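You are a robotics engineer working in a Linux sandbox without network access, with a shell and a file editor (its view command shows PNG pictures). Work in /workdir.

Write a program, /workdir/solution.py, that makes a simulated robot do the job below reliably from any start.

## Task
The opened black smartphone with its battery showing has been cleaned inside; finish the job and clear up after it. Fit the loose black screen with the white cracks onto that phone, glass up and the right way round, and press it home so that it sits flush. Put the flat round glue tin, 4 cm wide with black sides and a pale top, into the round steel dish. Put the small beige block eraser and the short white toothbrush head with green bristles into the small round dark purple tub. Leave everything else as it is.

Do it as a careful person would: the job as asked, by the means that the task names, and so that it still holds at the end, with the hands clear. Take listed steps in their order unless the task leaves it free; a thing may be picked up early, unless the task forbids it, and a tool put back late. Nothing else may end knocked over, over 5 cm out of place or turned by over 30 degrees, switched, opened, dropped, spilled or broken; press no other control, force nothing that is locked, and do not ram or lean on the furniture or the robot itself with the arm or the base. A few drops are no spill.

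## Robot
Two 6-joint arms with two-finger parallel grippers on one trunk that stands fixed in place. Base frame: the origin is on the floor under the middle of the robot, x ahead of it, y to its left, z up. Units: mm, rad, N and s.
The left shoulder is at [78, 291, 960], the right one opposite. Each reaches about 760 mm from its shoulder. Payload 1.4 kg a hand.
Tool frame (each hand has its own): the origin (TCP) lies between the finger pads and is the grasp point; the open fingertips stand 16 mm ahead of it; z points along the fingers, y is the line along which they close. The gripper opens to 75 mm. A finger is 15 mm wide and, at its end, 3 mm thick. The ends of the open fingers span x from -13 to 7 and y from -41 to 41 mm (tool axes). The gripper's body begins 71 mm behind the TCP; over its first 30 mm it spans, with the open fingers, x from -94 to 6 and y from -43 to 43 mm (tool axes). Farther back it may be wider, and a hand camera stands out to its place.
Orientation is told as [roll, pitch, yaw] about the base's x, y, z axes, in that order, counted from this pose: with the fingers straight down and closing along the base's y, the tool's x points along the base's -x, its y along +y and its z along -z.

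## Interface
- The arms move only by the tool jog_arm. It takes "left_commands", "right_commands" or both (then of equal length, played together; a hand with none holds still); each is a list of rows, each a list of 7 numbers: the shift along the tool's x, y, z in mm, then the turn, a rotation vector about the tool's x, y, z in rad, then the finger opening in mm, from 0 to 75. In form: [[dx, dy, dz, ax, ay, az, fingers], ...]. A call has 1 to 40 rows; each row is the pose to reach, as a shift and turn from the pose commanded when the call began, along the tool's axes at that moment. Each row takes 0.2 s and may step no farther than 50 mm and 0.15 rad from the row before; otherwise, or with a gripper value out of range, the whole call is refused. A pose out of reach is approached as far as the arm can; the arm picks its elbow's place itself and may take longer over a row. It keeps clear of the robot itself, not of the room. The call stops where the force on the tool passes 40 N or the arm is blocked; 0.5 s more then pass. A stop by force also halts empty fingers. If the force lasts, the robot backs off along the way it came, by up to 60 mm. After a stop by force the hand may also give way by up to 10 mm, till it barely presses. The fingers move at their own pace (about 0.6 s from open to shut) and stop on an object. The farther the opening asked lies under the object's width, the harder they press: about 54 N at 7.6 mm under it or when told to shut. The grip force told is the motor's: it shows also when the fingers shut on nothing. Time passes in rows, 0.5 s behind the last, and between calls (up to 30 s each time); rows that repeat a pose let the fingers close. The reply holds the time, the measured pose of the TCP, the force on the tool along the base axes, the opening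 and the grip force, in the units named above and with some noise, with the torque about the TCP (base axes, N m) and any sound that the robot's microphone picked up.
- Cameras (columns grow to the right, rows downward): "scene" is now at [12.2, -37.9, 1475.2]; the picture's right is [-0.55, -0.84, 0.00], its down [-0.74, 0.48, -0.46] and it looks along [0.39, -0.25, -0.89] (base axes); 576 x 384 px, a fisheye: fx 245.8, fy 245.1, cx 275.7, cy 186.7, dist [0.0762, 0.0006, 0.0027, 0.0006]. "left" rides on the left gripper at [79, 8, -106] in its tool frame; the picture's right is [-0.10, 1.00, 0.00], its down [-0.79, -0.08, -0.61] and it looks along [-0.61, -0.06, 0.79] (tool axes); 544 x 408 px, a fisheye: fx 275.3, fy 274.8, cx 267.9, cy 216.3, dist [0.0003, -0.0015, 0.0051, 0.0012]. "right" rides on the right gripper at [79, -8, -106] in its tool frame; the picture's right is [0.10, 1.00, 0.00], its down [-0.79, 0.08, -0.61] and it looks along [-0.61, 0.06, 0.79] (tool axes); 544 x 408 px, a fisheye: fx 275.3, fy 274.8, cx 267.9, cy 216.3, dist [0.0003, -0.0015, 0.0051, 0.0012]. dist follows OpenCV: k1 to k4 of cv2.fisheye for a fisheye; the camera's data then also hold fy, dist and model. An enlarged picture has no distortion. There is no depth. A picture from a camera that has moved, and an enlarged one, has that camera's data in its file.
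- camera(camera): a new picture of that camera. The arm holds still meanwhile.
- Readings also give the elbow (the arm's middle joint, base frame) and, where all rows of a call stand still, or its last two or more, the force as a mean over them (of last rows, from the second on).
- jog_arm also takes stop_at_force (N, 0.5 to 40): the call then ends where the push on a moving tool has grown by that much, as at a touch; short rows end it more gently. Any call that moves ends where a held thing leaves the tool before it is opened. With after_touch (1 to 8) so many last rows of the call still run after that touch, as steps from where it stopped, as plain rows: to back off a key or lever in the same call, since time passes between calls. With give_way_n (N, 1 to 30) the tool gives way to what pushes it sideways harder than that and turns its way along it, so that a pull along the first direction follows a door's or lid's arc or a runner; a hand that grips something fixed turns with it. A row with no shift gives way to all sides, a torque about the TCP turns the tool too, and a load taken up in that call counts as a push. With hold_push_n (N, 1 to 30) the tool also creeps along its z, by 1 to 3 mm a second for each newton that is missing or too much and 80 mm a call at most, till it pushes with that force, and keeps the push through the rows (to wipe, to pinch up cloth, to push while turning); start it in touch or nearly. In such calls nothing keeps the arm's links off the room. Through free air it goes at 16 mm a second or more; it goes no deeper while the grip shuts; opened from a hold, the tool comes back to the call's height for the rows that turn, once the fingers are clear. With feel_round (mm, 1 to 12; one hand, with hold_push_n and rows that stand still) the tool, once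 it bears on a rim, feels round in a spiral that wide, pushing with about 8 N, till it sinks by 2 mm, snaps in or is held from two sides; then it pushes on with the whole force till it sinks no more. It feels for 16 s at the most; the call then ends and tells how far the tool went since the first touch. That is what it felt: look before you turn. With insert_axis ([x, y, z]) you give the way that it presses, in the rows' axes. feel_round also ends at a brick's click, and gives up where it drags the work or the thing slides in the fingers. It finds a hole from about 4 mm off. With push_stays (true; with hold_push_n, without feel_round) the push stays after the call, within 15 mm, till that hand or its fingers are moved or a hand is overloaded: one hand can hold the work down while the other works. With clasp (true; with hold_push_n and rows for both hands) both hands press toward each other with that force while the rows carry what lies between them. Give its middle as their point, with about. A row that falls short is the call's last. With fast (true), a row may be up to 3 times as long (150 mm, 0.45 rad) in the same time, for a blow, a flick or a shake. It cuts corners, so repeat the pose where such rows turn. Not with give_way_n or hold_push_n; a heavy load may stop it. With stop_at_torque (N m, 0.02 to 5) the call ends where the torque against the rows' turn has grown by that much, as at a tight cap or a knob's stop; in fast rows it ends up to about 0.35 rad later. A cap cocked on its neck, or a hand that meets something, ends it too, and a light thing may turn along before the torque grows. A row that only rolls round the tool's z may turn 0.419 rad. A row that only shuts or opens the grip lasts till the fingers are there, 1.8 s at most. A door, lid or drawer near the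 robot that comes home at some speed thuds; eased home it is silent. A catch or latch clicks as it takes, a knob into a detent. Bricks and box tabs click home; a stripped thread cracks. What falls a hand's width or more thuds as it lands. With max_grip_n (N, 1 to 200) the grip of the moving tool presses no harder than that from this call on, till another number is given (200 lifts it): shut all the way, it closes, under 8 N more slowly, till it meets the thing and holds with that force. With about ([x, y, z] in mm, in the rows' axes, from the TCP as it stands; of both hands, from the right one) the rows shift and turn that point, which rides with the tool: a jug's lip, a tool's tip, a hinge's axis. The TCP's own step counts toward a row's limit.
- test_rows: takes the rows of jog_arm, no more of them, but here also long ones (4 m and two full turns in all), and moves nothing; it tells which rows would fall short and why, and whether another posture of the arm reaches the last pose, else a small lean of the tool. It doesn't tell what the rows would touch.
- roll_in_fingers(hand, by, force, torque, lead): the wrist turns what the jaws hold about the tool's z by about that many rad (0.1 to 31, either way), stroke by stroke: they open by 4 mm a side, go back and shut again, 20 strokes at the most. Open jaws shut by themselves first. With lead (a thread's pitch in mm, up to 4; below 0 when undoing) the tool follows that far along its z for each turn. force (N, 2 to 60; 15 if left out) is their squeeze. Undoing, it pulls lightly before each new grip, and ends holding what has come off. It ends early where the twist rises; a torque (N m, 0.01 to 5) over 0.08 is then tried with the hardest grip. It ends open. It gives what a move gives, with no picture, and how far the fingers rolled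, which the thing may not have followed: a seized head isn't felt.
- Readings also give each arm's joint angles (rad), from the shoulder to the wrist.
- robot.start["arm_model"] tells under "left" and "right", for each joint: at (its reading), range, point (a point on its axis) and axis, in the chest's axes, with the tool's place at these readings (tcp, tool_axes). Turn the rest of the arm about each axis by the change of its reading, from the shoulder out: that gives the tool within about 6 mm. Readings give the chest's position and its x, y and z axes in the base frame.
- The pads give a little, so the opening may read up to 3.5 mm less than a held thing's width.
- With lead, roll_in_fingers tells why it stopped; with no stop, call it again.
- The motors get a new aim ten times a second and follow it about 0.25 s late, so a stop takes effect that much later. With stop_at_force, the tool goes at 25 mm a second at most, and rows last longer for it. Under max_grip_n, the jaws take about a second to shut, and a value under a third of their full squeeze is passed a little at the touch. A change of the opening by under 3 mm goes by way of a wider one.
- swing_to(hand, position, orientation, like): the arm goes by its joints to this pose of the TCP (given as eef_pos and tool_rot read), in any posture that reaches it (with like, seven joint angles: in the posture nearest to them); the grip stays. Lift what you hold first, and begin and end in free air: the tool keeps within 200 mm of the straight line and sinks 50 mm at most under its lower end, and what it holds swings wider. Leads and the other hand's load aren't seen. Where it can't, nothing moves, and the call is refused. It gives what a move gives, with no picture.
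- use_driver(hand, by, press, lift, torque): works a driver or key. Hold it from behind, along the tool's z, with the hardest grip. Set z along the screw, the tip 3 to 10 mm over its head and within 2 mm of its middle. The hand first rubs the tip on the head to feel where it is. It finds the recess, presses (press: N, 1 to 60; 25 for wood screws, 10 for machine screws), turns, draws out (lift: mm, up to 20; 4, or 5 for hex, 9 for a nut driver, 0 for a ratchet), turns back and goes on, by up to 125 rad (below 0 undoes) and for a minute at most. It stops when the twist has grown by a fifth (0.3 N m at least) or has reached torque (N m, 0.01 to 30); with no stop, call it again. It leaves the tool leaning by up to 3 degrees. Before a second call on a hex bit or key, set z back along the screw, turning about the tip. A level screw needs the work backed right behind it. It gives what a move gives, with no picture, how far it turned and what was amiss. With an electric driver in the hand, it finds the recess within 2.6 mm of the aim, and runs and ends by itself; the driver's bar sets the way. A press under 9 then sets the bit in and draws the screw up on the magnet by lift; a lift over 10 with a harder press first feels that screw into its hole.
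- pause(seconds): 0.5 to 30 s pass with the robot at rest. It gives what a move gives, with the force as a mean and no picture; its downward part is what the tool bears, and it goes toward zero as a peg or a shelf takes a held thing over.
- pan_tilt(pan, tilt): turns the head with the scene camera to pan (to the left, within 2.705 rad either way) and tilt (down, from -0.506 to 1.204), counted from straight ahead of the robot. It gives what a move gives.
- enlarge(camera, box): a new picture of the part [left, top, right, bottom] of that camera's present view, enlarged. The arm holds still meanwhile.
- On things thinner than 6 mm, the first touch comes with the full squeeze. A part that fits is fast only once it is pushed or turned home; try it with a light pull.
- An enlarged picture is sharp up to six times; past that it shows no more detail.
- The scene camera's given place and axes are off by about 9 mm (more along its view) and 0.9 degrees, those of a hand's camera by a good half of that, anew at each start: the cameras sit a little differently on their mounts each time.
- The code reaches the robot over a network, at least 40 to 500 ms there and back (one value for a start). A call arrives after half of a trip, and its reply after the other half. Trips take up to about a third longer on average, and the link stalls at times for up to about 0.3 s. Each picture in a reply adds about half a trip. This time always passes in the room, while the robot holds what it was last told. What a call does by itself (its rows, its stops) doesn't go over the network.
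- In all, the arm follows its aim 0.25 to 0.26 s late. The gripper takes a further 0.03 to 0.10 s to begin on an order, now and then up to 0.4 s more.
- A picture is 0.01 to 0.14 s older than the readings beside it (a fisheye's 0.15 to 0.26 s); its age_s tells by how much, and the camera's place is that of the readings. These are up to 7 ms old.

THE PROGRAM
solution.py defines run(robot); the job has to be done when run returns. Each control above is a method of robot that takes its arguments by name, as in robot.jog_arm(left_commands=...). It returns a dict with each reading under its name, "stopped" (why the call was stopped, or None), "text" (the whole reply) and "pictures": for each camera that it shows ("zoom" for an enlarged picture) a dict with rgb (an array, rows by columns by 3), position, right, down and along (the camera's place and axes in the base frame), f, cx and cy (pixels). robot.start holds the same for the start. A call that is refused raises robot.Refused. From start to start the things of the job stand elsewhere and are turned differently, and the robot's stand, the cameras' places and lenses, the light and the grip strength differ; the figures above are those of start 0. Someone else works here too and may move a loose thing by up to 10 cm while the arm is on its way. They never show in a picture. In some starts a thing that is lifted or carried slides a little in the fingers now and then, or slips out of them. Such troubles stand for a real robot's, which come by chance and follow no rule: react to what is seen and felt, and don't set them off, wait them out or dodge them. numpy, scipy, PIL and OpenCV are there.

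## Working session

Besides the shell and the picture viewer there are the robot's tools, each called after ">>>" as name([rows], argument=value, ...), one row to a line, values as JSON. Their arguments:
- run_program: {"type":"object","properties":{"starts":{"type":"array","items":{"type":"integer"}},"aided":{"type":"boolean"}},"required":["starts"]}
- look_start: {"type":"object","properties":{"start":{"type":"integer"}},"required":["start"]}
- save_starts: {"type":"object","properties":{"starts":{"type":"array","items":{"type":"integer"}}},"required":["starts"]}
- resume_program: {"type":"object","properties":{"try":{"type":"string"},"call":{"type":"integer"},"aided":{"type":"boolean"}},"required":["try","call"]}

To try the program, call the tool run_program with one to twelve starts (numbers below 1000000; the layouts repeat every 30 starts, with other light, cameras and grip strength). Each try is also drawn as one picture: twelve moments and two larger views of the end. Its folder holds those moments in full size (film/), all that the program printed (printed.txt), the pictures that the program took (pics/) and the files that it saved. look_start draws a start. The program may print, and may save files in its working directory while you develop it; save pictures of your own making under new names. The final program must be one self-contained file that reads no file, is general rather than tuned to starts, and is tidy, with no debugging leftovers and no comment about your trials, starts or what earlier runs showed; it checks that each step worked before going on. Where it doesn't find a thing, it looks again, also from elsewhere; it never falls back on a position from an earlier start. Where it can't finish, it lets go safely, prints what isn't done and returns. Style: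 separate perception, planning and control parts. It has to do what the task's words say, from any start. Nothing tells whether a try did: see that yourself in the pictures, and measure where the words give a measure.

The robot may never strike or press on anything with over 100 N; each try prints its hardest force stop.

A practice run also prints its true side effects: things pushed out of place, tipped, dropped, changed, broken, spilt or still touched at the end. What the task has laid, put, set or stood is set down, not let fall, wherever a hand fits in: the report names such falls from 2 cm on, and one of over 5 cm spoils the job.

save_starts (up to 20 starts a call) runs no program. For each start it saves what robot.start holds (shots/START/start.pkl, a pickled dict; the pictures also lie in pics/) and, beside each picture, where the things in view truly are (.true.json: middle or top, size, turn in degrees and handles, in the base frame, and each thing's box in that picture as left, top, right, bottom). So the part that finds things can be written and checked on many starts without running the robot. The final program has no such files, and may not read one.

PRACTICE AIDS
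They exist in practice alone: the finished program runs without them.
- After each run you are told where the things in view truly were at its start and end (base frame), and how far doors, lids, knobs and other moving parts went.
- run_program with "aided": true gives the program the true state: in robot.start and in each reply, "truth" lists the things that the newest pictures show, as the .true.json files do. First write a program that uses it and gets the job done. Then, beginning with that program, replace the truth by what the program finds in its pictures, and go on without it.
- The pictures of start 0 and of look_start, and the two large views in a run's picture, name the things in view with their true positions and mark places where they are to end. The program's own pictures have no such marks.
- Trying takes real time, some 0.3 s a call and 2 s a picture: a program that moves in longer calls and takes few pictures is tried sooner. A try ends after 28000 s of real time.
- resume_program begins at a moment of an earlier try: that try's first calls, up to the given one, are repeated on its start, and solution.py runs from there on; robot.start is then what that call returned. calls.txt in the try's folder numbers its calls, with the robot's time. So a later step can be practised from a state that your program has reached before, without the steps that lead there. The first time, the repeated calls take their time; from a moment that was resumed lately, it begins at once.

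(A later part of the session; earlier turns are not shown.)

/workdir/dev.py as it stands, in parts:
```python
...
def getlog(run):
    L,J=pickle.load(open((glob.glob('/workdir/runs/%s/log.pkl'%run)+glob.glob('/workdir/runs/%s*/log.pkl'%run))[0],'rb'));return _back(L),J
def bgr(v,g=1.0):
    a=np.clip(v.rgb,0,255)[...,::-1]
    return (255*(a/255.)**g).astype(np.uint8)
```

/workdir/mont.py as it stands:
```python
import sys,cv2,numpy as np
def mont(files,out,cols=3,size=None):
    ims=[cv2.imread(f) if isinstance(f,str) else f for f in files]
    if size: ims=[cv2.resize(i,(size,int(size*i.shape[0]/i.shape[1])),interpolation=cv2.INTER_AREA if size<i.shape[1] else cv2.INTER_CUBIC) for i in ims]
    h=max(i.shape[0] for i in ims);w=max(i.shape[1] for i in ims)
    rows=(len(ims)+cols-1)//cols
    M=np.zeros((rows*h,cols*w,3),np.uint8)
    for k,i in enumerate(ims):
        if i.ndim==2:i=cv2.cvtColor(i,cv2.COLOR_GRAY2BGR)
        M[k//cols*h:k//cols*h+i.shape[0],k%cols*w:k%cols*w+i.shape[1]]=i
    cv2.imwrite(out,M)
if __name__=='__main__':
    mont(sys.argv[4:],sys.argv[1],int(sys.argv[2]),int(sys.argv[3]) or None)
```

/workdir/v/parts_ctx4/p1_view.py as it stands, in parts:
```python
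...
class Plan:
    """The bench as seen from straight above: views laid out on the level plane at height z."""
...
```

>>> run_program(starts=[2,9,11,15], aided=true)

```text
start 2: the program ran to its end; ended at 382 s after 225 calls; force stops 0; side effects: none; picture: runs/025_start2/film.png
truly, at the start (base frame, mm): cracked phone middle [409.0, -44.0, 766.0], turned -93.0 degrees; UV glue tin middle [415.0, 95.0, 768.0], turned -90.0 degrees; screw dish top [608.0, 35.0, 784.0], turned -90.0 degrees; rubber eraser middle [531.0, -55.0, 773.0], turned -90.0 degrees; screw tub middle [339.0, 86.0, 780.0], turned -176.0 degrees; toothbrush head middle [473.0, 94.0, 769.0], turned -43.0 degrees; tape wad middle [341.0, 292.0, 761.0], turned -90.0 degrees; backlight panel middle [426.0, 225.0, 761.0], turned -177.0 degrees; cracked screen middle [333.0, -40.0, 765.0], turned -92.0 degrees; charging port flex middle [484.0, 116.0, 766.0], turned -118.0 degrees; steel spatula middle [358.0, -204.0, 765.0], turned 54.0 degrees; phone battery middle [408.0, -54.0, 766.0], turned -93.0 degrees; laminator power switch middle [297.0, 425.0, 809.0], turned to -12.0 degrees (shut -12.0, open 12.0); black tweezers arm middle [396.0, -199.0, 767.0], turned to 3.0 degrees (shut 3.0, open 0.0); black tweezers middle [403.0, -195.0, 764.0], turned 29.0 degrees; glue syringe plunger middle [417.0, -208.0, 766.0], slid to 0.0 (shut 0.0, open 19.0)
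truly, at the end (base frame, mm): cracked phone middle [417.0, -44.0, 766.0], turned -93.0 degrees; UV glue tin middle [596.0, 29.0, 790.0], turned -107.0 degrees; screw dish top [608.0, 35.0, 784.0], turned -90.0 degrees; rubber eraser middle [338.0, 79.0, 772.0], turned -60.0 degrees; screw tub middle [340.0, 85.0, 780.0], turned -176.0 degrees; toothbrush head middle [342.0, 89.0, 784.0], turned -32.0 degrees; laminator lid middle [436.0, 452.0, 861.0], turned to -0.0 degrees (shut 0.0, open 100.0); data plug middle [341.0, -331.0, 768.0], turned 165.0 degrees; glue crumb middle [347.0, -269.0, 764.0], turned -90.0 degrees; abrasive pad middle [358.0, -363.0, 767.0], turned -91.0 degrees; flux syringe plunger middle [387.0, -290.0, 766.0], slid to 0.0 (shut 0.0, open 19.0); steel tweezers arm middle [413.0, -308.0, 767.0], turned to 3.0 degrees (shut 3.0, open 0.0); tape wad middle [341.0, 292.0, 761.0], turned -90.0 degrees; steel spatula middle [358.0, -204.0, 765.0], turned 54.0 degrees; contact strip middle [338.0, 279.0, 760.0], turned -90.0 degrees; contact strip middle [344.0, 277.0, 760.0], turned -90.0 degrees
truly, parts that move: laminator power switch turns from -12 (shut) to 12 (open) degrees: -12 at the start, -12 to -12 on the way, -12 at the end; black tweezers arm turns from 3 (shut) to 0 (open) degrees: 3 at the start, 3 to 3 on the way, 3 at the end; glue syringe plunger slides from 0 (shut) to 19 (open) mm: 0 at the start, 0 to 0 on the way, 0 at the end; flux syringe plunger slides from 0 (shut) to 19 (open) mm: 0 at the start, 0 to 0 on the way, 0 at the end; laminator lid turns from 0 (shut) to 100 (open) degrees: -0 at the start, -0 to -0 on the way, -0 at the end; laminator start button slides from 0 (shut) to 2 (open) mm: -0 at the start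, -0 to -0 on the way, -0 at the end; steel tweezers arm turns from 3 (shut) to 0 (open) degrees: 3 at the start, 3 to 3 on the way, 3 at the end
Starting over: the fingers missed the screen
The job is done.

start 9: the program ran to its end; ended at 322 s after 154 calls; force stops 0; side effects: none; picture: runs/025_start9/film.png
truly, at the start (base frame, mm): cracked phone middle [409.0, -44.0, 766.0], turned -93.0 degrees; UV glue tin middle [415.0, 95.0, 768.0], turned -90.0 degrees; screw dish top [608.0, 35.0, 784.0], turned -90.0 degrees; rubber eraser middle [531.0, -55.0, 773.0], turned -90.0 degrees; screw tub middle [331.0, 94.0, 781.0], turned -109.0 degrees; toothbrush head middle [473.0, 94.0, 769.0], turned -43.0 degrees; cracked screen middle [333.0, -40.0, 765.0], turned -92.0 degrees; steel spatula middle [358.0, -204.0, 765.0], turned 54.0 degrees; black tweezers arm middle [396.0, -199.0, 767.0], turned to 3.0 degrees (shut 3.0, open 0.0); black tweezers middle [403.0, -195.0, 764.0], turned 29.0 degrees; phone battery middle [408.0, -54.0, 766.0], turned -93.0 degrees; glue syringe plunger middle [417.0, -208.0, 766.0], slid to 0.0 (shut 0.0, open 19.0); glue syringe middle [449.0, -189.0, 766.0], turned -150.0 degrees; glue crumb middle [347.0, -269.0, 764.0], turned -90.0 degrees; backlight panel middle [426.0, 225.0, 761.0], turned -177.0 degrees; charging port flex middle [484.0, 116.0, 766.0], turned -118.0 degrees
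truly, at the end (base frame, mm): cracked phone middle [410.0, -44.0, 766.0], turned -94.0 degrees; UV glue tin middle [589.0, 24.0, 790.0], turned -95.0 degrees; screw dish top [608.0, 35.0, 784.0], turned -90.0 degrees; rubber eraser middle [332.0, 91.0, 773.0], turned -61.0 degrees; screw tub middle [331.0, 94.0, 781.0], turned -109.0 degrees; toothbrush head middle [332.0, 95.0, 790.0], turned -37.0 degrees; laminator lid middle [436.0, 452.0, 861.0], turned to -0.0 degrees (shut 0.0, open 100.0); data plug middle [341.0, -331.0, 768.0], turned 165.0 degrees; tape wad middle [341.0, 292.0, 761.0], turned -90.0 degrees; glue crumb middle [347.0, -269.0, 764.0], turned -90.0 degrees; contact strip middle [338.0, 279.0, 760.0], turned -90.0 degrees; contact strip middle [344.0, 277.0, 760.0], turned -90.0 degrees; abrasive pad middle [358.0, -363.0, 767.0], turned -91.0 degrees; flux syringe plunger middle [387.0, -290.0, 766.0], slid to 0.0 (shut 0.0, open 19.0); spray pump middle [635.0, 277.0, 924.0], slid to -0.0 (shut 0.0, open 6.0); vacuum laminator middle [435.0, 452.0, 806.0], turned -90.0 degrees
truly, parts that move: black tweezers arm turns from 3 (shut) to 0 (open) degrees: 3 at the start, 3 to 3 on the way, 3 at the end; glue syringe plunger slides from 0 (shut) to 19 (open) mm: 0 at the start, 0 to 0 on the way, 0 at the end; flux syringe plunger slides from 0 (shut) to 19 (open) mm: 0 at the start, 0 to 0 on the way, 0 at the end; laminator lid turns from 0 (shut) to 100 (open) degrees: -0 at the start, -0 to -0 on the way, -0 at the end; laminator power switch turns from -12 (shut) to 12 (open) degrees: -12 at the start, -12 to -12 on the way, -12 at the end; laminator start button slides from 0 (shut) to 2 (open) mm: -0 at the start, -0 to -0 on the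 way, -0 at the end; spray pump slides from 0 (shut) to 6 (open) mm: -0 at the start, -0 to -0 on the way, -0 at the end; steel tweezers arm turns from 3 (shut) to 0 (open) degrees: 3 at the start, 3 to 3 on the way, 3 at the end
Starting over: the tin is not where it was
The job is done.

start 11: the program ran to its end; ended at 430 s after 178 calls; force stops 0; side effects: none; picture: runs/025_start11/film.png
truly, at the start (base frame, mm): cracked phone middle [459.0, -44.0, 766.0], turned -93.0 degrees; UV glue tin middle [465.0, 95.0, 768.0], turned -90.0 degrees; screw dish top [658.0, 35.0, 784.0], turned -90.0 degrees; rubber eraser middle [581.0, -55.0, 773.0], turned -90.0 degrees; screw tub middle [387.0, 94.0, 781.0], turned -91.0 degrees; toothbrush head middle [523.0, 94.0, 769.0], turned -43.0 degrees; cracked screen middle [383.0, -40.0, 765.0], turned -92.0 degrees; steel spatula middle [408.0, -204.0, 765.0], turned 54.0 degrees; phone battery middle [458.0, -54.0, 766.0], turned -93.0 degrees; black tweezers arm middle [446.0, -199.0, 767.0], turned to 3.0 degrees (shut 3.0, open 0.0); black tweezers middle [453.0, -195.0, 764.0], turned 29.0 degrees; tape wad middle [391.0, 292.0, 761.0], turned -90.0 degrees; glue syringe middle [499.0, -189.0, 766.0], turned -150.0 degrees; backlight panel middle [476.0, 225.0, 761.0], turned -177.0 degrees; flux syringe plunger middle [437.0, -290.0, 766.0], slid to 0.0 (shut 0.0, open 19.0); charging port flex middle [534.0, 116.0, 766.0], turned -118.0 degrees
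truly, at the end (base frame, mm): cracked phone middle [459.0, -44.0, 766.0], turned -93.0 degrees; UV glue tin middle [526.0, 71.0, 777.0], turned -95.0 degrees; screw dish top [658.0, 35.0, 784.0], turned -90.0 degrees; rubber eraser middle [389.0, 95.0, 773.0], turned -39.0 degrees; screw tub middle [387.0, 94.0, 781.0], turned -91.0 degrees; toothbrush head middle [523.0, 94.0, 769.0], turned -43.0 degrees; laminator power switch middle [347.0, 425.0, 809.0], turned to -12.0 degrees (shut -12.0, open 12.0); laminator lid middle [486.0, 452.0, 861.0], turned to -0.0 degrees (shut 0.0, open 100.0); data plug middle [391.0, -330.0, 768.0], turned 165.0 degrees; glue crumb middle [397.0, -269.0, 764.0], turned -90.0 degrees; laminator start button middle [350.0, 470.0, 810.0], slid to -0.0 (shut 0.0, open 2.0); abrasive pad middle [408.0, -363.0, 767.0], turned -91.0 degrees; flux syringe plunger middle [437.0, -290.0, 766.0], slid to 0.0 (shut 0.0, open 19.0); steel spatula middle [408.0, -204.0, 765.0], turned 54.0 degrees; steel tweezers arm middle [463.0, -308.0, 767.0], turned to 3.0 degrees (shut 3.0, open 0.0); steel tweezers middle [469.0, -306.0, 764.0], turned 16.0 degrees
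truly, parts that move: black tweezers arm turns from 3 (shut) to 0 (open) degrees: 3 at the start, 3 to 3 on the way, 3 at the end; flux syringe plunger slides from 0 (shut) to 19 (open) mm: 0 at the start, 0 to 0 on the way, 0 at the end; laminator power switch turns from -12 (shut) to 12 (open) degrees: -12 at the start, -12 to -12 on the way, -12 at the end; laminator lid turns from 0 (shut) to 100 (open) degrees: -0 at the start, -0 to -0 on the way, -0 at the end; laminator start button slides from 0 (shut) to 2 (open) mm: -0 at the start, -0 to -0 on the way, -0 at the end; steel tweezers arm turns from 3 (shut) to 0 (open) degrees: 3 at the start, 3 to 3 on the way, 3 at the end; glue syringe plunger slides from 0 (shut) to 19 (open) mm: 0 at the start, 0 to 0 on the way, 0 at the end; three key slides from 0 (shut) to 1 (open) mm: -0 at the start, -0 to -0 on the way, -0 at the end
Starting over: stopped in row 8 (right hand): the held thing left the tool; the commanded pose is now the measured one
Not done: the tin is not in the dish; the brush is not in the tub

start 15: the program ran to its end; ended at 408 s after 191 calls; force stops 0; side effects: UV glue tin was let fall 2 cm into its place; picture: runs/025_start15/film.png
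truly, at the start (base frame, mm): cracked phone middle [459.0, 6.0, 766.0], turned -93.0 degrees; UV glue tin middle [458.0, 146.0, 768.0], turned -3.0 degrees; screw dish top [658.0, 85.0, 784.0], turned -90.0 degrees; rubber eraser middle [581.0, -5.0, 773.0], turned -90.0 degrees; screw tub middle [390.0, 149.0, 780.0], turned -90.0 degrees; toothbrush head middle [523.0, 144.0, 769.0], turned -43.0 degrees; cracked screen middle [383.0, 10.0, 765.0], turned -92.0 degrees; steel spatula middle [408.0, -154.0, 765.0], turned 54.0 degrees; black tweezers arm middle [446.0, -149.0, 767.0], turned to 3.0 degrees (shut 3.0, open 0.0); glue crumb middle [397.0, -219.0, 764.0], turned -90.0 degrees; black tweezers middle [453.0, -145.0, 764.0], turned 29.0 degrees; phone battery middle [458.0, -4.0, 766.0], turned -93.0 degrees; flux syringe plunger middle [437.0, -240.0, 766.0], slid to 0.0 (shut 0.0, open 19.0); glue syringe middle [499.0, -139.0, 766.0], turned -150.0 degrees; data plug middle [391.0, -281.0, 768.0], turned 165.0 degrees; tape wad middle [391.0, 342.0, 761.0], turned -90.0 degrees
truly, at the end (base frame, mm): cracked phone middle [460.0, 6.0, 766.0], turned -94.0 degrees; UV glue tin middle [539.0, 128.0, 781.0], turned -4.0 degrees; screw dish top [658.0, 85.0, 784.0], turned -90.0 degrees; rubber eraser middle [388.0, 152.0, 773.0], turned -86.0 degrees; screw tub middle [390.0, 149.0, 780.0], turned -90.0 degrees; toothbrush head middle [522.0, 143.0, 769.0], turned -42.0 degrees; laminator power switch middle [347.0, 475.0, 809.0], turned to -12.0 degrees (shut -12.0, open 12.0); laminator lid middle [486.0, 502.0, 861.0], turned to -0.0 degrees (shut 0.0, open 100.0); data plug middle [391.0, -281.0, 768.0], turned 165.0 degrees; tape wad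 middle [391.0, 342.0, 761.0], turned -90.0 degrees; abrasive pad middle [408.0, -313.0, 767.0], turned -91.0 degrees; laminator start button middle [351.0, 520.0, 810.0], slid to -0.0 (shut 0.0, open 2.0); glue crumb middle [397.0, -219.0, 764.0], turned -90.0 degrees; flux syringe plunger middle [437.0, -240.0, 766.0], slid to 0.0 (shut 0.0, open 19.0); film tab middle [447.0, 236.0, 760.0], turned -90.0 degrees; steel tweezers arm middle [463.0, -258.0, 767.0], turned to 3.0 degrees (shut 3.0, open 0.0)
truly, parts that move: black tweezers arm turns from 3 (shut) to 0 (open) degrees: 3 at the start, 3 to 3 on the way, 3 at the end; flux syringe plunger slides from 0 (shut) to 19 (open) mm: 0 at the start, 0 to 0 on the way, 0 at the end; laminator power switch turns from -12 (shut) to 12 (open) degrees: -12 at the start, -12 to -12 on the way, -12 at the end; laminator lid turns from 0 (shut) to 100 (open) degrees: -0 at the start, -0 to -0 on the way, -0 at the end; laminator start button slides from 0 (shut) to 2 (open) mm: -0 at the start, -0 to -0 on the way, -0 at the end; steel tweezers arm turns from 3 (shut) to 0 (open) degrees: 3 at the start, 3 to 3 on the way, 3 at the end; glue syringe plunger slides from 0 (shut) to 19 (open) mm: 0 at the start, 0 to 0 on the way, 0 at the end; three key slides from 0 (shut) to 1 (open) mm: -0 at the start, -0 to -0 on the way, -0 at the end
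Starting over: stopped in row 13 (left hand): the held thing left the tool; the commanded pose is now the measured one
Starting over: the tin is not where it was
Starting over: the tin is not where it was
Starting over: the tin is not where it was
Starting over: the tin is not where it was
Starting over: the tin is not where it was
Not done: the tin is not in the dish; the brush is not in the tub
```

```bash
cd /workdir; cat runs/025_start2/say.txt | cut -c1-220; echo; echo ======; sed -n '/PLAN tin/,$p' runs/025_start11/say.txt | cut -c1-220 | head -40
```

```text
calib 0.91 [  85.5    6.5 -110.1]
calib 0.9 [  79.2   -7.6 -108.8]
SURVEY screen [343 -39 766  88] phone [420 -44 770  86] tin [428  95 774   0] eraser [547 -58 772   0] brush [484  96 766 -44] tub [350  86 797   0] dish [622  33 812   0]
  scores slab screen 0.84/0.98 slab phone 0.73/1.00 tin 0.61 eraser 0.75 brush 0.88 tub 0.61 dish 0.40
locate 149 [ 4.   7.6  6.4 -0.5  0.2  3.2]
  cal left [ 0.2  0.  -0.  -0.5  2.  -2.2] [ 7.4 -4.6  0.3] left [ 0.  -0.1  0. ]
locate 131 [-9.   9.   4.9  2.1 -0.9  1.5]
  cal right [-0.3  0.2  0.   1.6 -0.1  1.4] [14.6 -5.2 -1.8] left [ 0.1 -0.1 -0. ]
PLAN screen ('right', 0.0) [343.1 -39.1 766.3   0.    0.   87.7] [419.7 -43.7 770.    0.1  -0.2  85.9]
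locate 145 [-4.8 -0.4  0.7  1.2  0.1  0.1]
  cal right [-0.5  0.2  0.   3.  -0.6  1. ] [23.7 -3.2 -1.7] left [ 0.3  0.1 -0.1]
see [ 71 100] ds [-0.2 -0.7 -0.9  0.7  0.4  0. ] dp [-0.3  0.6  1.  -0.2] rel [-1.1 75.5 -4.8  1.2  0.2  2.1]
see [73 99] ds [ 0.8  0.5  0.5  0.5  0.1 -0.1] dp [ 0.6  1.   0.3 -0. ] rel [-0.9 75.  -4.6  1.6  0.4  2.1]
on glass [ 0.2 -0.7  1.3]
see [67 80] ds [-1.1 -3.8 -0.4 -0.3 -0.2 -0.4] dp [-0.8 -1.2 -0.5 -0.2] rel [-1.3 72.4 -4.6  1.4  0.3  1.8]
closing at [0.4 3.8 1.4] phone=([409, -44, 766], -93, 0, [763, 770]) screen=([336, -40, 765], -92, 1, [763, 767])
width 55.4
closing at [-0.9 -1.3  1.2] phone=([415, -44, 766], -93, 0, [763, 770]) screen=([332, -41, 766], -92, 0, [764, 767])
width 55.0
closing at [-1.7 -1.9  1.3] phone=([417, -44, 766], -93, 0, [763, 770]) screen=([323, -41, 766], -92, 0, [764, 767])
width 55.9
closing at [ 0.  -0.7  1.6] phone=([417, -44, 766], -93, 0, [763, 770]) screen=([320, -40, 766], -91, 1, [764, 767])
width 56.9
closing at [0.2 0.3 1.9] phone=([417, -44, 766], -93, 0, [763, 770]) screen=([320, -39, 767], -87, 3, [763, 770])
width 55.4
HALTED the fingers missed the screen
SURVEY phone [428 -44 770  86] screen [328 -38 766  95] tin [428  95 774   0] eraser [547 -58 772   0] brush [484  96 766 -44] tub [350  86 797   0] dish [622  33 812   0]
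  scores slab phone 0.76/1.00 slab screen 0.54/0.92 tin 0.61 eraser 0.75 brush 0.88 tub 0.61 dish 0.40
PLAN screen ('right', 0.0) [327.8 -37.6 766.3   0.    0.   94.7] [428.4 -44.3 770.    0.1  -0.2  86. ]
locate 135 [-0.3  0.   0.2  0.4  0.1  0.1]
  cal right [-0.5  0.2  0.   3.2 -0.7  1.1] [25.  -3.1 -1.3] left [ 0.  -0.2 -0.3]
see [ 60 100] ds [-0.5 -0.6 -1.8 -0.2  0.   0. ] dp [-0.5  0.7  0.5  0. ] rel [-0.3 99.6 -4.3  0.8 -0.1  8.7]
see [ 59 100] ds [-0.2 -0.2  0.2  0.3  0.1 -0.2] dp [-0.7 -0.2 -0.1 -0.3] rel [-0.2 99.6 -3.9  1.   0.1  8.7]
on glass [-0.2 -0.7 -0. ]
see [ 62 100] ds [-0.1 -0.4  0.3  0.1  0.2 -0. ] dp [-0.1 -0.4 -0.  -0. ] rel [-0.2 99.7 -3.7  1.1  0.3  8.7]
closing at [ 0.1 -0.4  3.3] phone=([417, -44, 766], -93, 0, [763, 770]) screen=([317, -39, 765], -85, 2, [763, 768])
width 69.1
see [ 58 100] ds [-0.1  0.1 -0.2 -0.1 -0.3 -0.1] dp [-0.5 -0.3  0.7  0. ] rel [-0.9 99.4  9.4  1.3  0.4  8.7]
see [ 96 100] ds [-0.  -0.4 -0.3  0.4 -0.2 -0.1] dp [-0.9 -0.7 -0.1  0.1] rel [-7.2  1.9 10.5  0.8  0.1  0.1]
held [ -0.4  -0.4 -12.9   0.4  -0.4   0.1] phone=([417, -44, 766], -93, 0, [763, 770]) screen=([414, -52, 781], -93, 1, [779, 782])
see [ 97 100] ds [ 0.3  0.1 -0.5 -0.1 -0.2  0. ] dp [ 2.6  1.3 -0.1  0.1] rel [ 7.6 -1.6  9.6  0.2 -0.2 -0.2]
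see [ 94 100] ds [-0.1  0.   0.2 -0.   0.1 -0.1] dp [-1.7 -1.2  0.1 -0.1] rel [ 1.8  1.9  4.9  0.2  0.3 -0.1]
see [94 98] ds [-0.1 -0.1 -0.1 -0.  -0.1  0. ] dp [-0.2 -0.4  0.2 -0.1] rel [ 0.6  0.5  4.9  0.2  0.1 -0.1]
down phone=([417, -44, 766], -93, 0, [763, 770]) screen=([416, -44, 775], -93, 0, [774, 777])
laid phone=([417, -44, 766], -93, 0, [763, 770]) screen=([416, -44, 771], -93, 0, [769, 772])
!! 215.6 None ['heard: snap']
pressed 1 [-0.4 -1.9  2.5] [-2.5, -2.6, 3.6] phone=([417, -44, 766], -93, 0, [763, 770]) screen=([417, -44, 771], -93, 0, [770, 772])
SURVEY screen [428 -44 772  86] tin [428  95 774   0] eraser [547 -58 772   0] brush [484  96 766 -44] tub [350  86 797   0] dish [622  33 812   0]
  scores slab screen 0.78/1.00 tin 0.60 eraser 0.75 brush 0.87 tub 0.61 dish 0.40
PLAN tin ('right', np.float64(0.85), 0.35, 0)
locate 103 [-3.3  0.8 -1.7  0.6  0.6  0.1]
  cal right [-0.5  0.1 -0.   3.5 -0.9  0.9] [25.9 -3.3 -1.8] left [ 0.2 -1.8  0.4]
sight tin d [-1.8 -0.2  2.6] mis 0.4
close [-0.6  0.1  0. ]
at grip [-0.8 -0.6 -0.9] toe [426.6  94.4 769.2] tin=([415, 95, 768], -90, 0, [763, 774])
width 40.8 tin=([415, 95, 768], -90, 0, [763, 774])
carried [608.8  24.5 829.9] tin=([595, 28, 824], -105, 16, [811, 838])
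holder dish None
shows dish 0.0
lowered [-5.9  0.4 -2.3] [610.7  26.4 800.8] low 789.1626035863871 tin=([597, 29, 796], -105, 17, [782, 809]) dish=([608, 35, 791], -90, 0, [770, 812])
let go tin=([596, 29, 790], -107, 0, [784, 795]) dish=([608, 35, 791], -90, 0, [770, 812])
SURVEY screen [428 -44 772  86] eraser [547 -58 772   0] brush [484  96 766 -44] tub [350  86 797   0] dish [622  33 812   0]
  scores slab screen 0.78/1.00 tin 0.25 eraser 0.75 brush 0.86 tub 0.62 dish 0.39
holds eraser 0.0
PLAN eraser ('right', np.float64(0.48), 0.35, 0)
locate 136 [-0.2 -2.3  0.2  0.1  0.2  0.1]
  cal right [-0.5  0.3 -0.1  3.3 -0.8  0.9] [24.9 -2.9 -1.1] left [-0.8 -0.1 -1.2]
sight eraser d [-3.3  0.7  4.9] mis 0.7
close [-0.2  0.9  0. ]
at grip [ 0.6 -0.6 -0.3] toe [542.8 -57.  772.5] eraser=([531, -55, 773], -90, 7, [767, 779])
width 25.9 eraser=([532, -56, 773], -89, 6, [768, 779])
carried [349.9  82.4 810. ] eraser=([341, 80, 811], -62, 7, [805, 817])
holder tub [-1.2  1.5 -0. ]
lowered [ 1.1 -0.5 -1.4] [347.   82.1 779.3] low 772.8998322562757 eraser=([338, 79, 780], -61, 7, [774, 787]) tub=([339, 86, 780], -176, 1, [763, 797])
let go eraser=([338, 79, 772], -61, 1, [767, 777]) tub=([339, 86, 780], -176, 1, [763, 797])
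SURVEY screen [428 -44 772  86] eraser [352  79 772   0] brush [484  96 766 -44] tub [350  86 797   0] dish [622  33 812   0]
  scores slab screen 0.78/1.00 tin 0.25 eraser 0.52 brush 0.86 tub 0.66 dish 0.39
holds eraser 0.14
holds eraser 0.14
holds eraser 0.14
holds eraser 0.14
holds eraser 0.14
holds brush 0.0
PLAN brush ('left', 0, 0.5, 0)
locate 95 [ 1.8 -1.4  0.   0.1 -0.6 -0.3]
  cal left [ 0.5  0.   0.  -0.1  1.6 -1.8] [10.6 -1.6 -0.2] left [-0.   0.5 -0.5]
sight brush d [ 0.7 -1.4  1.1] mis 0.8
close [-0.8 -1.   0. ]
at grip [-1.1  0.6 -0.4] toe [483.3  94.8 765. ] brush=([473, 94, 769], -43, 0, [763, 776])
width 9.1 brush=([476, 95, 769], -44, 0, [763, 776])
carried [349.2  86.  829.5] brush=([348, 83, 827], -38, 35, [804, 851])
holder tub [-3.7 -0.6 -0. ]
lowered [1.9 0.1 1.4] [345.9  87.  795.1] low 770.3837193884112 brush=([344, 84, 793], -37, 36, [769, 817]) tub=([340, 85, 780], -176, 1, [763, 797])
let go brush=([342, 89, 784], -32, 17, [772, 796]) tub=([340, 85, 780], -176, 1, [763, 797])
SURVEY screen [428 -44 772  86] eraser [351  75 772   0] brush [358  94 766 -38] tub [350  85 797   0] dish [622  33 812   0]
  scores slab screen 0.78/1.00 tin 0.25 eraser 0.47 brush 0.51 tub 0.62 dish 0.39
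holds brush 0.09
holds brush 0.09
holds brush 0.09
holds brush 0.09
holds brush 0.09

======
PLAN tin ('right', np.float64(0.81), 0.5, 0)
locate 105 [-3.3  0.7 -2.7  0.7  0.2 -0.3]
  cal right [-0.2  0.5  0.1  4.2 -2.  -1.8] [26.9  0.1 -2.6] left [-0.3 -2.5  0.8]
sight tin d [-1.3 -0.1  2.1] mis 0.2
close [-1.1  2.   0. ]
at grip [-1.2 -1.  -0. ] toe [467.8 104.7 768.2] tin=([465, 95, 768], -90, 0, [763, 774])
width 40.7 tin=([465, 95, 769], -90, 0, [763, 774])
!! 209.7 stopped in row 8 (right hand): the held thing left the tool; the commanded pose is now the measured one ['stopped in row 8 (right hand): the held thing left the tool; the commanded pose is now the measured one']
HALTED stopped in row 8 (right hand): the held thing left the tool; the commanded pose is now the measured one
SURVEY screen [462 -36 772  87] eraser [588 -48 772   0] tub [391 101 797   0] dish [659  43 812   0]
  scores slab screen 0.87/1.00 tin 0.06 eraser 0.75 brush 0.28 tub 0.60 dish 0.45
SURVEY screen [462 -36 772  87] eraser [588 -48 772   0] tub [391 101 797   0] dish [659  43 812   0]
  scores slab screen 0.87/1.00 tin 0.06 eraser 0.75 brush 0.28 tub 0.60 dish 0.45
locate 121 [ 0.3  0.2 -1.2 -0.1 -0.1 -0.1]
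  cal left [-0.1 -0.2 -0.  -2.5  2.2  1.1] [-6.  0. -0.] left [-0.2  0.1  0.6]
SURVEY screen [462 -36 772  87] eraser [588 -48 772   0] tub [391 101 797   0] dish [659  43 812   0]
  scores slab screen 0.87/1.00 tin 0.06 eraser 0.75 brush 0.28 tub 0.60 dish 0.45 tin 0.04 slab screen 0.42/0.75 tin 0.03 brush 0.29
locate 96 [ 0.8  0.4 -0.3  0.1  0.3 -0.3]
  cal left [-0.  -0.4 -0.  -2.2  2.3  1.3] [-4.4 -0.5 -0.6] left [0.3 0.7 0.4]
SURVEY screen [462 -36 772  87] eraser [588 -48 772   0] tub [391 101 797   0] dish [659  43 812   0]
  scores slab screen 0.87/1.00 tin 0.06 eraser 0.75 brush 0.28 tub 0.60 dish 0.45 tin 0.04 slab screen 0.42/0.75 tin 0.03 brush 0.29 tin 0.04 tin 0.01 slab screen 0.87/0.98 tin 0.03 brush 0.22
locate 60 [-1.9  1.5 -0.6  0.1 -0.   0.2]
  cal left [ 0.1 -0.5 -0.  -2.   2.1  1.5] [-2.8  0.4 -1.6] left [ 0.2 -0.7  0.9]
SURVEY screen [462 -36 772  87] eraser [588 -48 772   0] tub [391 101 797   0] dish [659  43 812   0]
  scores slab screen 0.87/1.00 tin 0.06 eraser 0.75 brush 0.28 tub 0.60 dish 0.45 tin 0.04 slab screen 0.42/0.75 tin 0.03 brush 0.29 tin 0.04 tin 0.01 slab screen 0.87/0.98 tin 0.03 brush 0.22 tin 0.04 tin 0.01 tin 0.01 
locate 89 [ 1.8  1.2 -1.4  0.2 -0.   0.1]
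  cal right [-0.3  0.6  0.1  4.1 -2.1 -1.9] [26.5  0.3 -1.4] left [-0.5  1.   1. ]
SURVEY screen [462 -36 772  87] eraser [588 -48 772   0] tub [391 101 797   0] dish [659  43 812   0]
  scores slab screen 0.87/1.00 tin 0.06 eraser 0.75 brush 0.28 tub 0.60 dish 0.45 tin 0.04 slab screen 0.42/0.75 tin 0.03 brush 0.29 tin 0.04 tin 0.01 slab screen 0.87/0.98 tin 0.03 brush 0.22 tin 0.04 tin 0.01 tin 0.01 
locate 68 [-2.  -0.7 -0.8 -0.3 -0.3 -0.2]
  cal right [-0.2  0.6  0.1  4.2 -2.  -1.8] [27.2  0.3 -0.8] left [ 0.4 -1.   1.2]
SURVEY screen [462 -36 772  87] eraser [588 -48 772   0] tub [391 101 797   0] dish [659  43 812   0]
  scores slab screen 0.87/1.00 tin 0.06 eraser 0.75 brush 0.28 tub 0.60 dish 0.45 tin 0.04 slab screen 0.42/0.75 tin 0.03 brush 0.29 tin 0.04 tin 0.01 slab screen 0.87/0.98 tin 0.03 brush 0.22 tin 0.04 tin 0.01 tin 0.01 
locate 67 [ 4.3 -1.5 -0.2  0.3  0.2  0.2]
  cal right [-0.2  0.4  0.1  4.7 -2.1 -1.8] [29.1  1.7 -1.8] left [-1.4  2.1  0.2]
SURVEY screen [462 -36 772  87] eraser [588 -48 772   0] tub [391 101 797   0] dish [659  43 812   0]
  scores slab screen 0.87/1.00 tin 0.06 eraser 0.75 brush 0.28 tub 0.60 dish 0.45 tin 0.04 slab screen 0.42/0.75 tin 0.03 brush 0.29 tin 0.04 tin 0.01 slab screen 0.87/0.98 tin 0.03 brush 0.22 tin 0.04 tin 0.01 tin 0.01 
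holds eraser 0.0
holds eraser 0.0
holds eraser 0.0
```

```bash
cd /workdir; cat > a.py <<'E'
from dev import *
ims=[]
for s in (11,15):
    L,J=getlog('025_start%d'%s)
    T=[k[1] for k in L if k[0]=='tiles']
    P=Plan(T[2],(560,90),(110,110),775,0.4)
    im=np.clip(P.rgb,0,255).astype(np.uint8)[...,::-1]
    ims.append(np.ascontiguousarray(im.transpose(1,0,2)[::-1,::-1]))
k=[k for k in L if k[0]=='sight' and k[1]=='tin'][1];ims.append(bgr(k[2]))
mont(ims,'v/m.png',3)
E
python3 a.py
```

```text
(no output)
```

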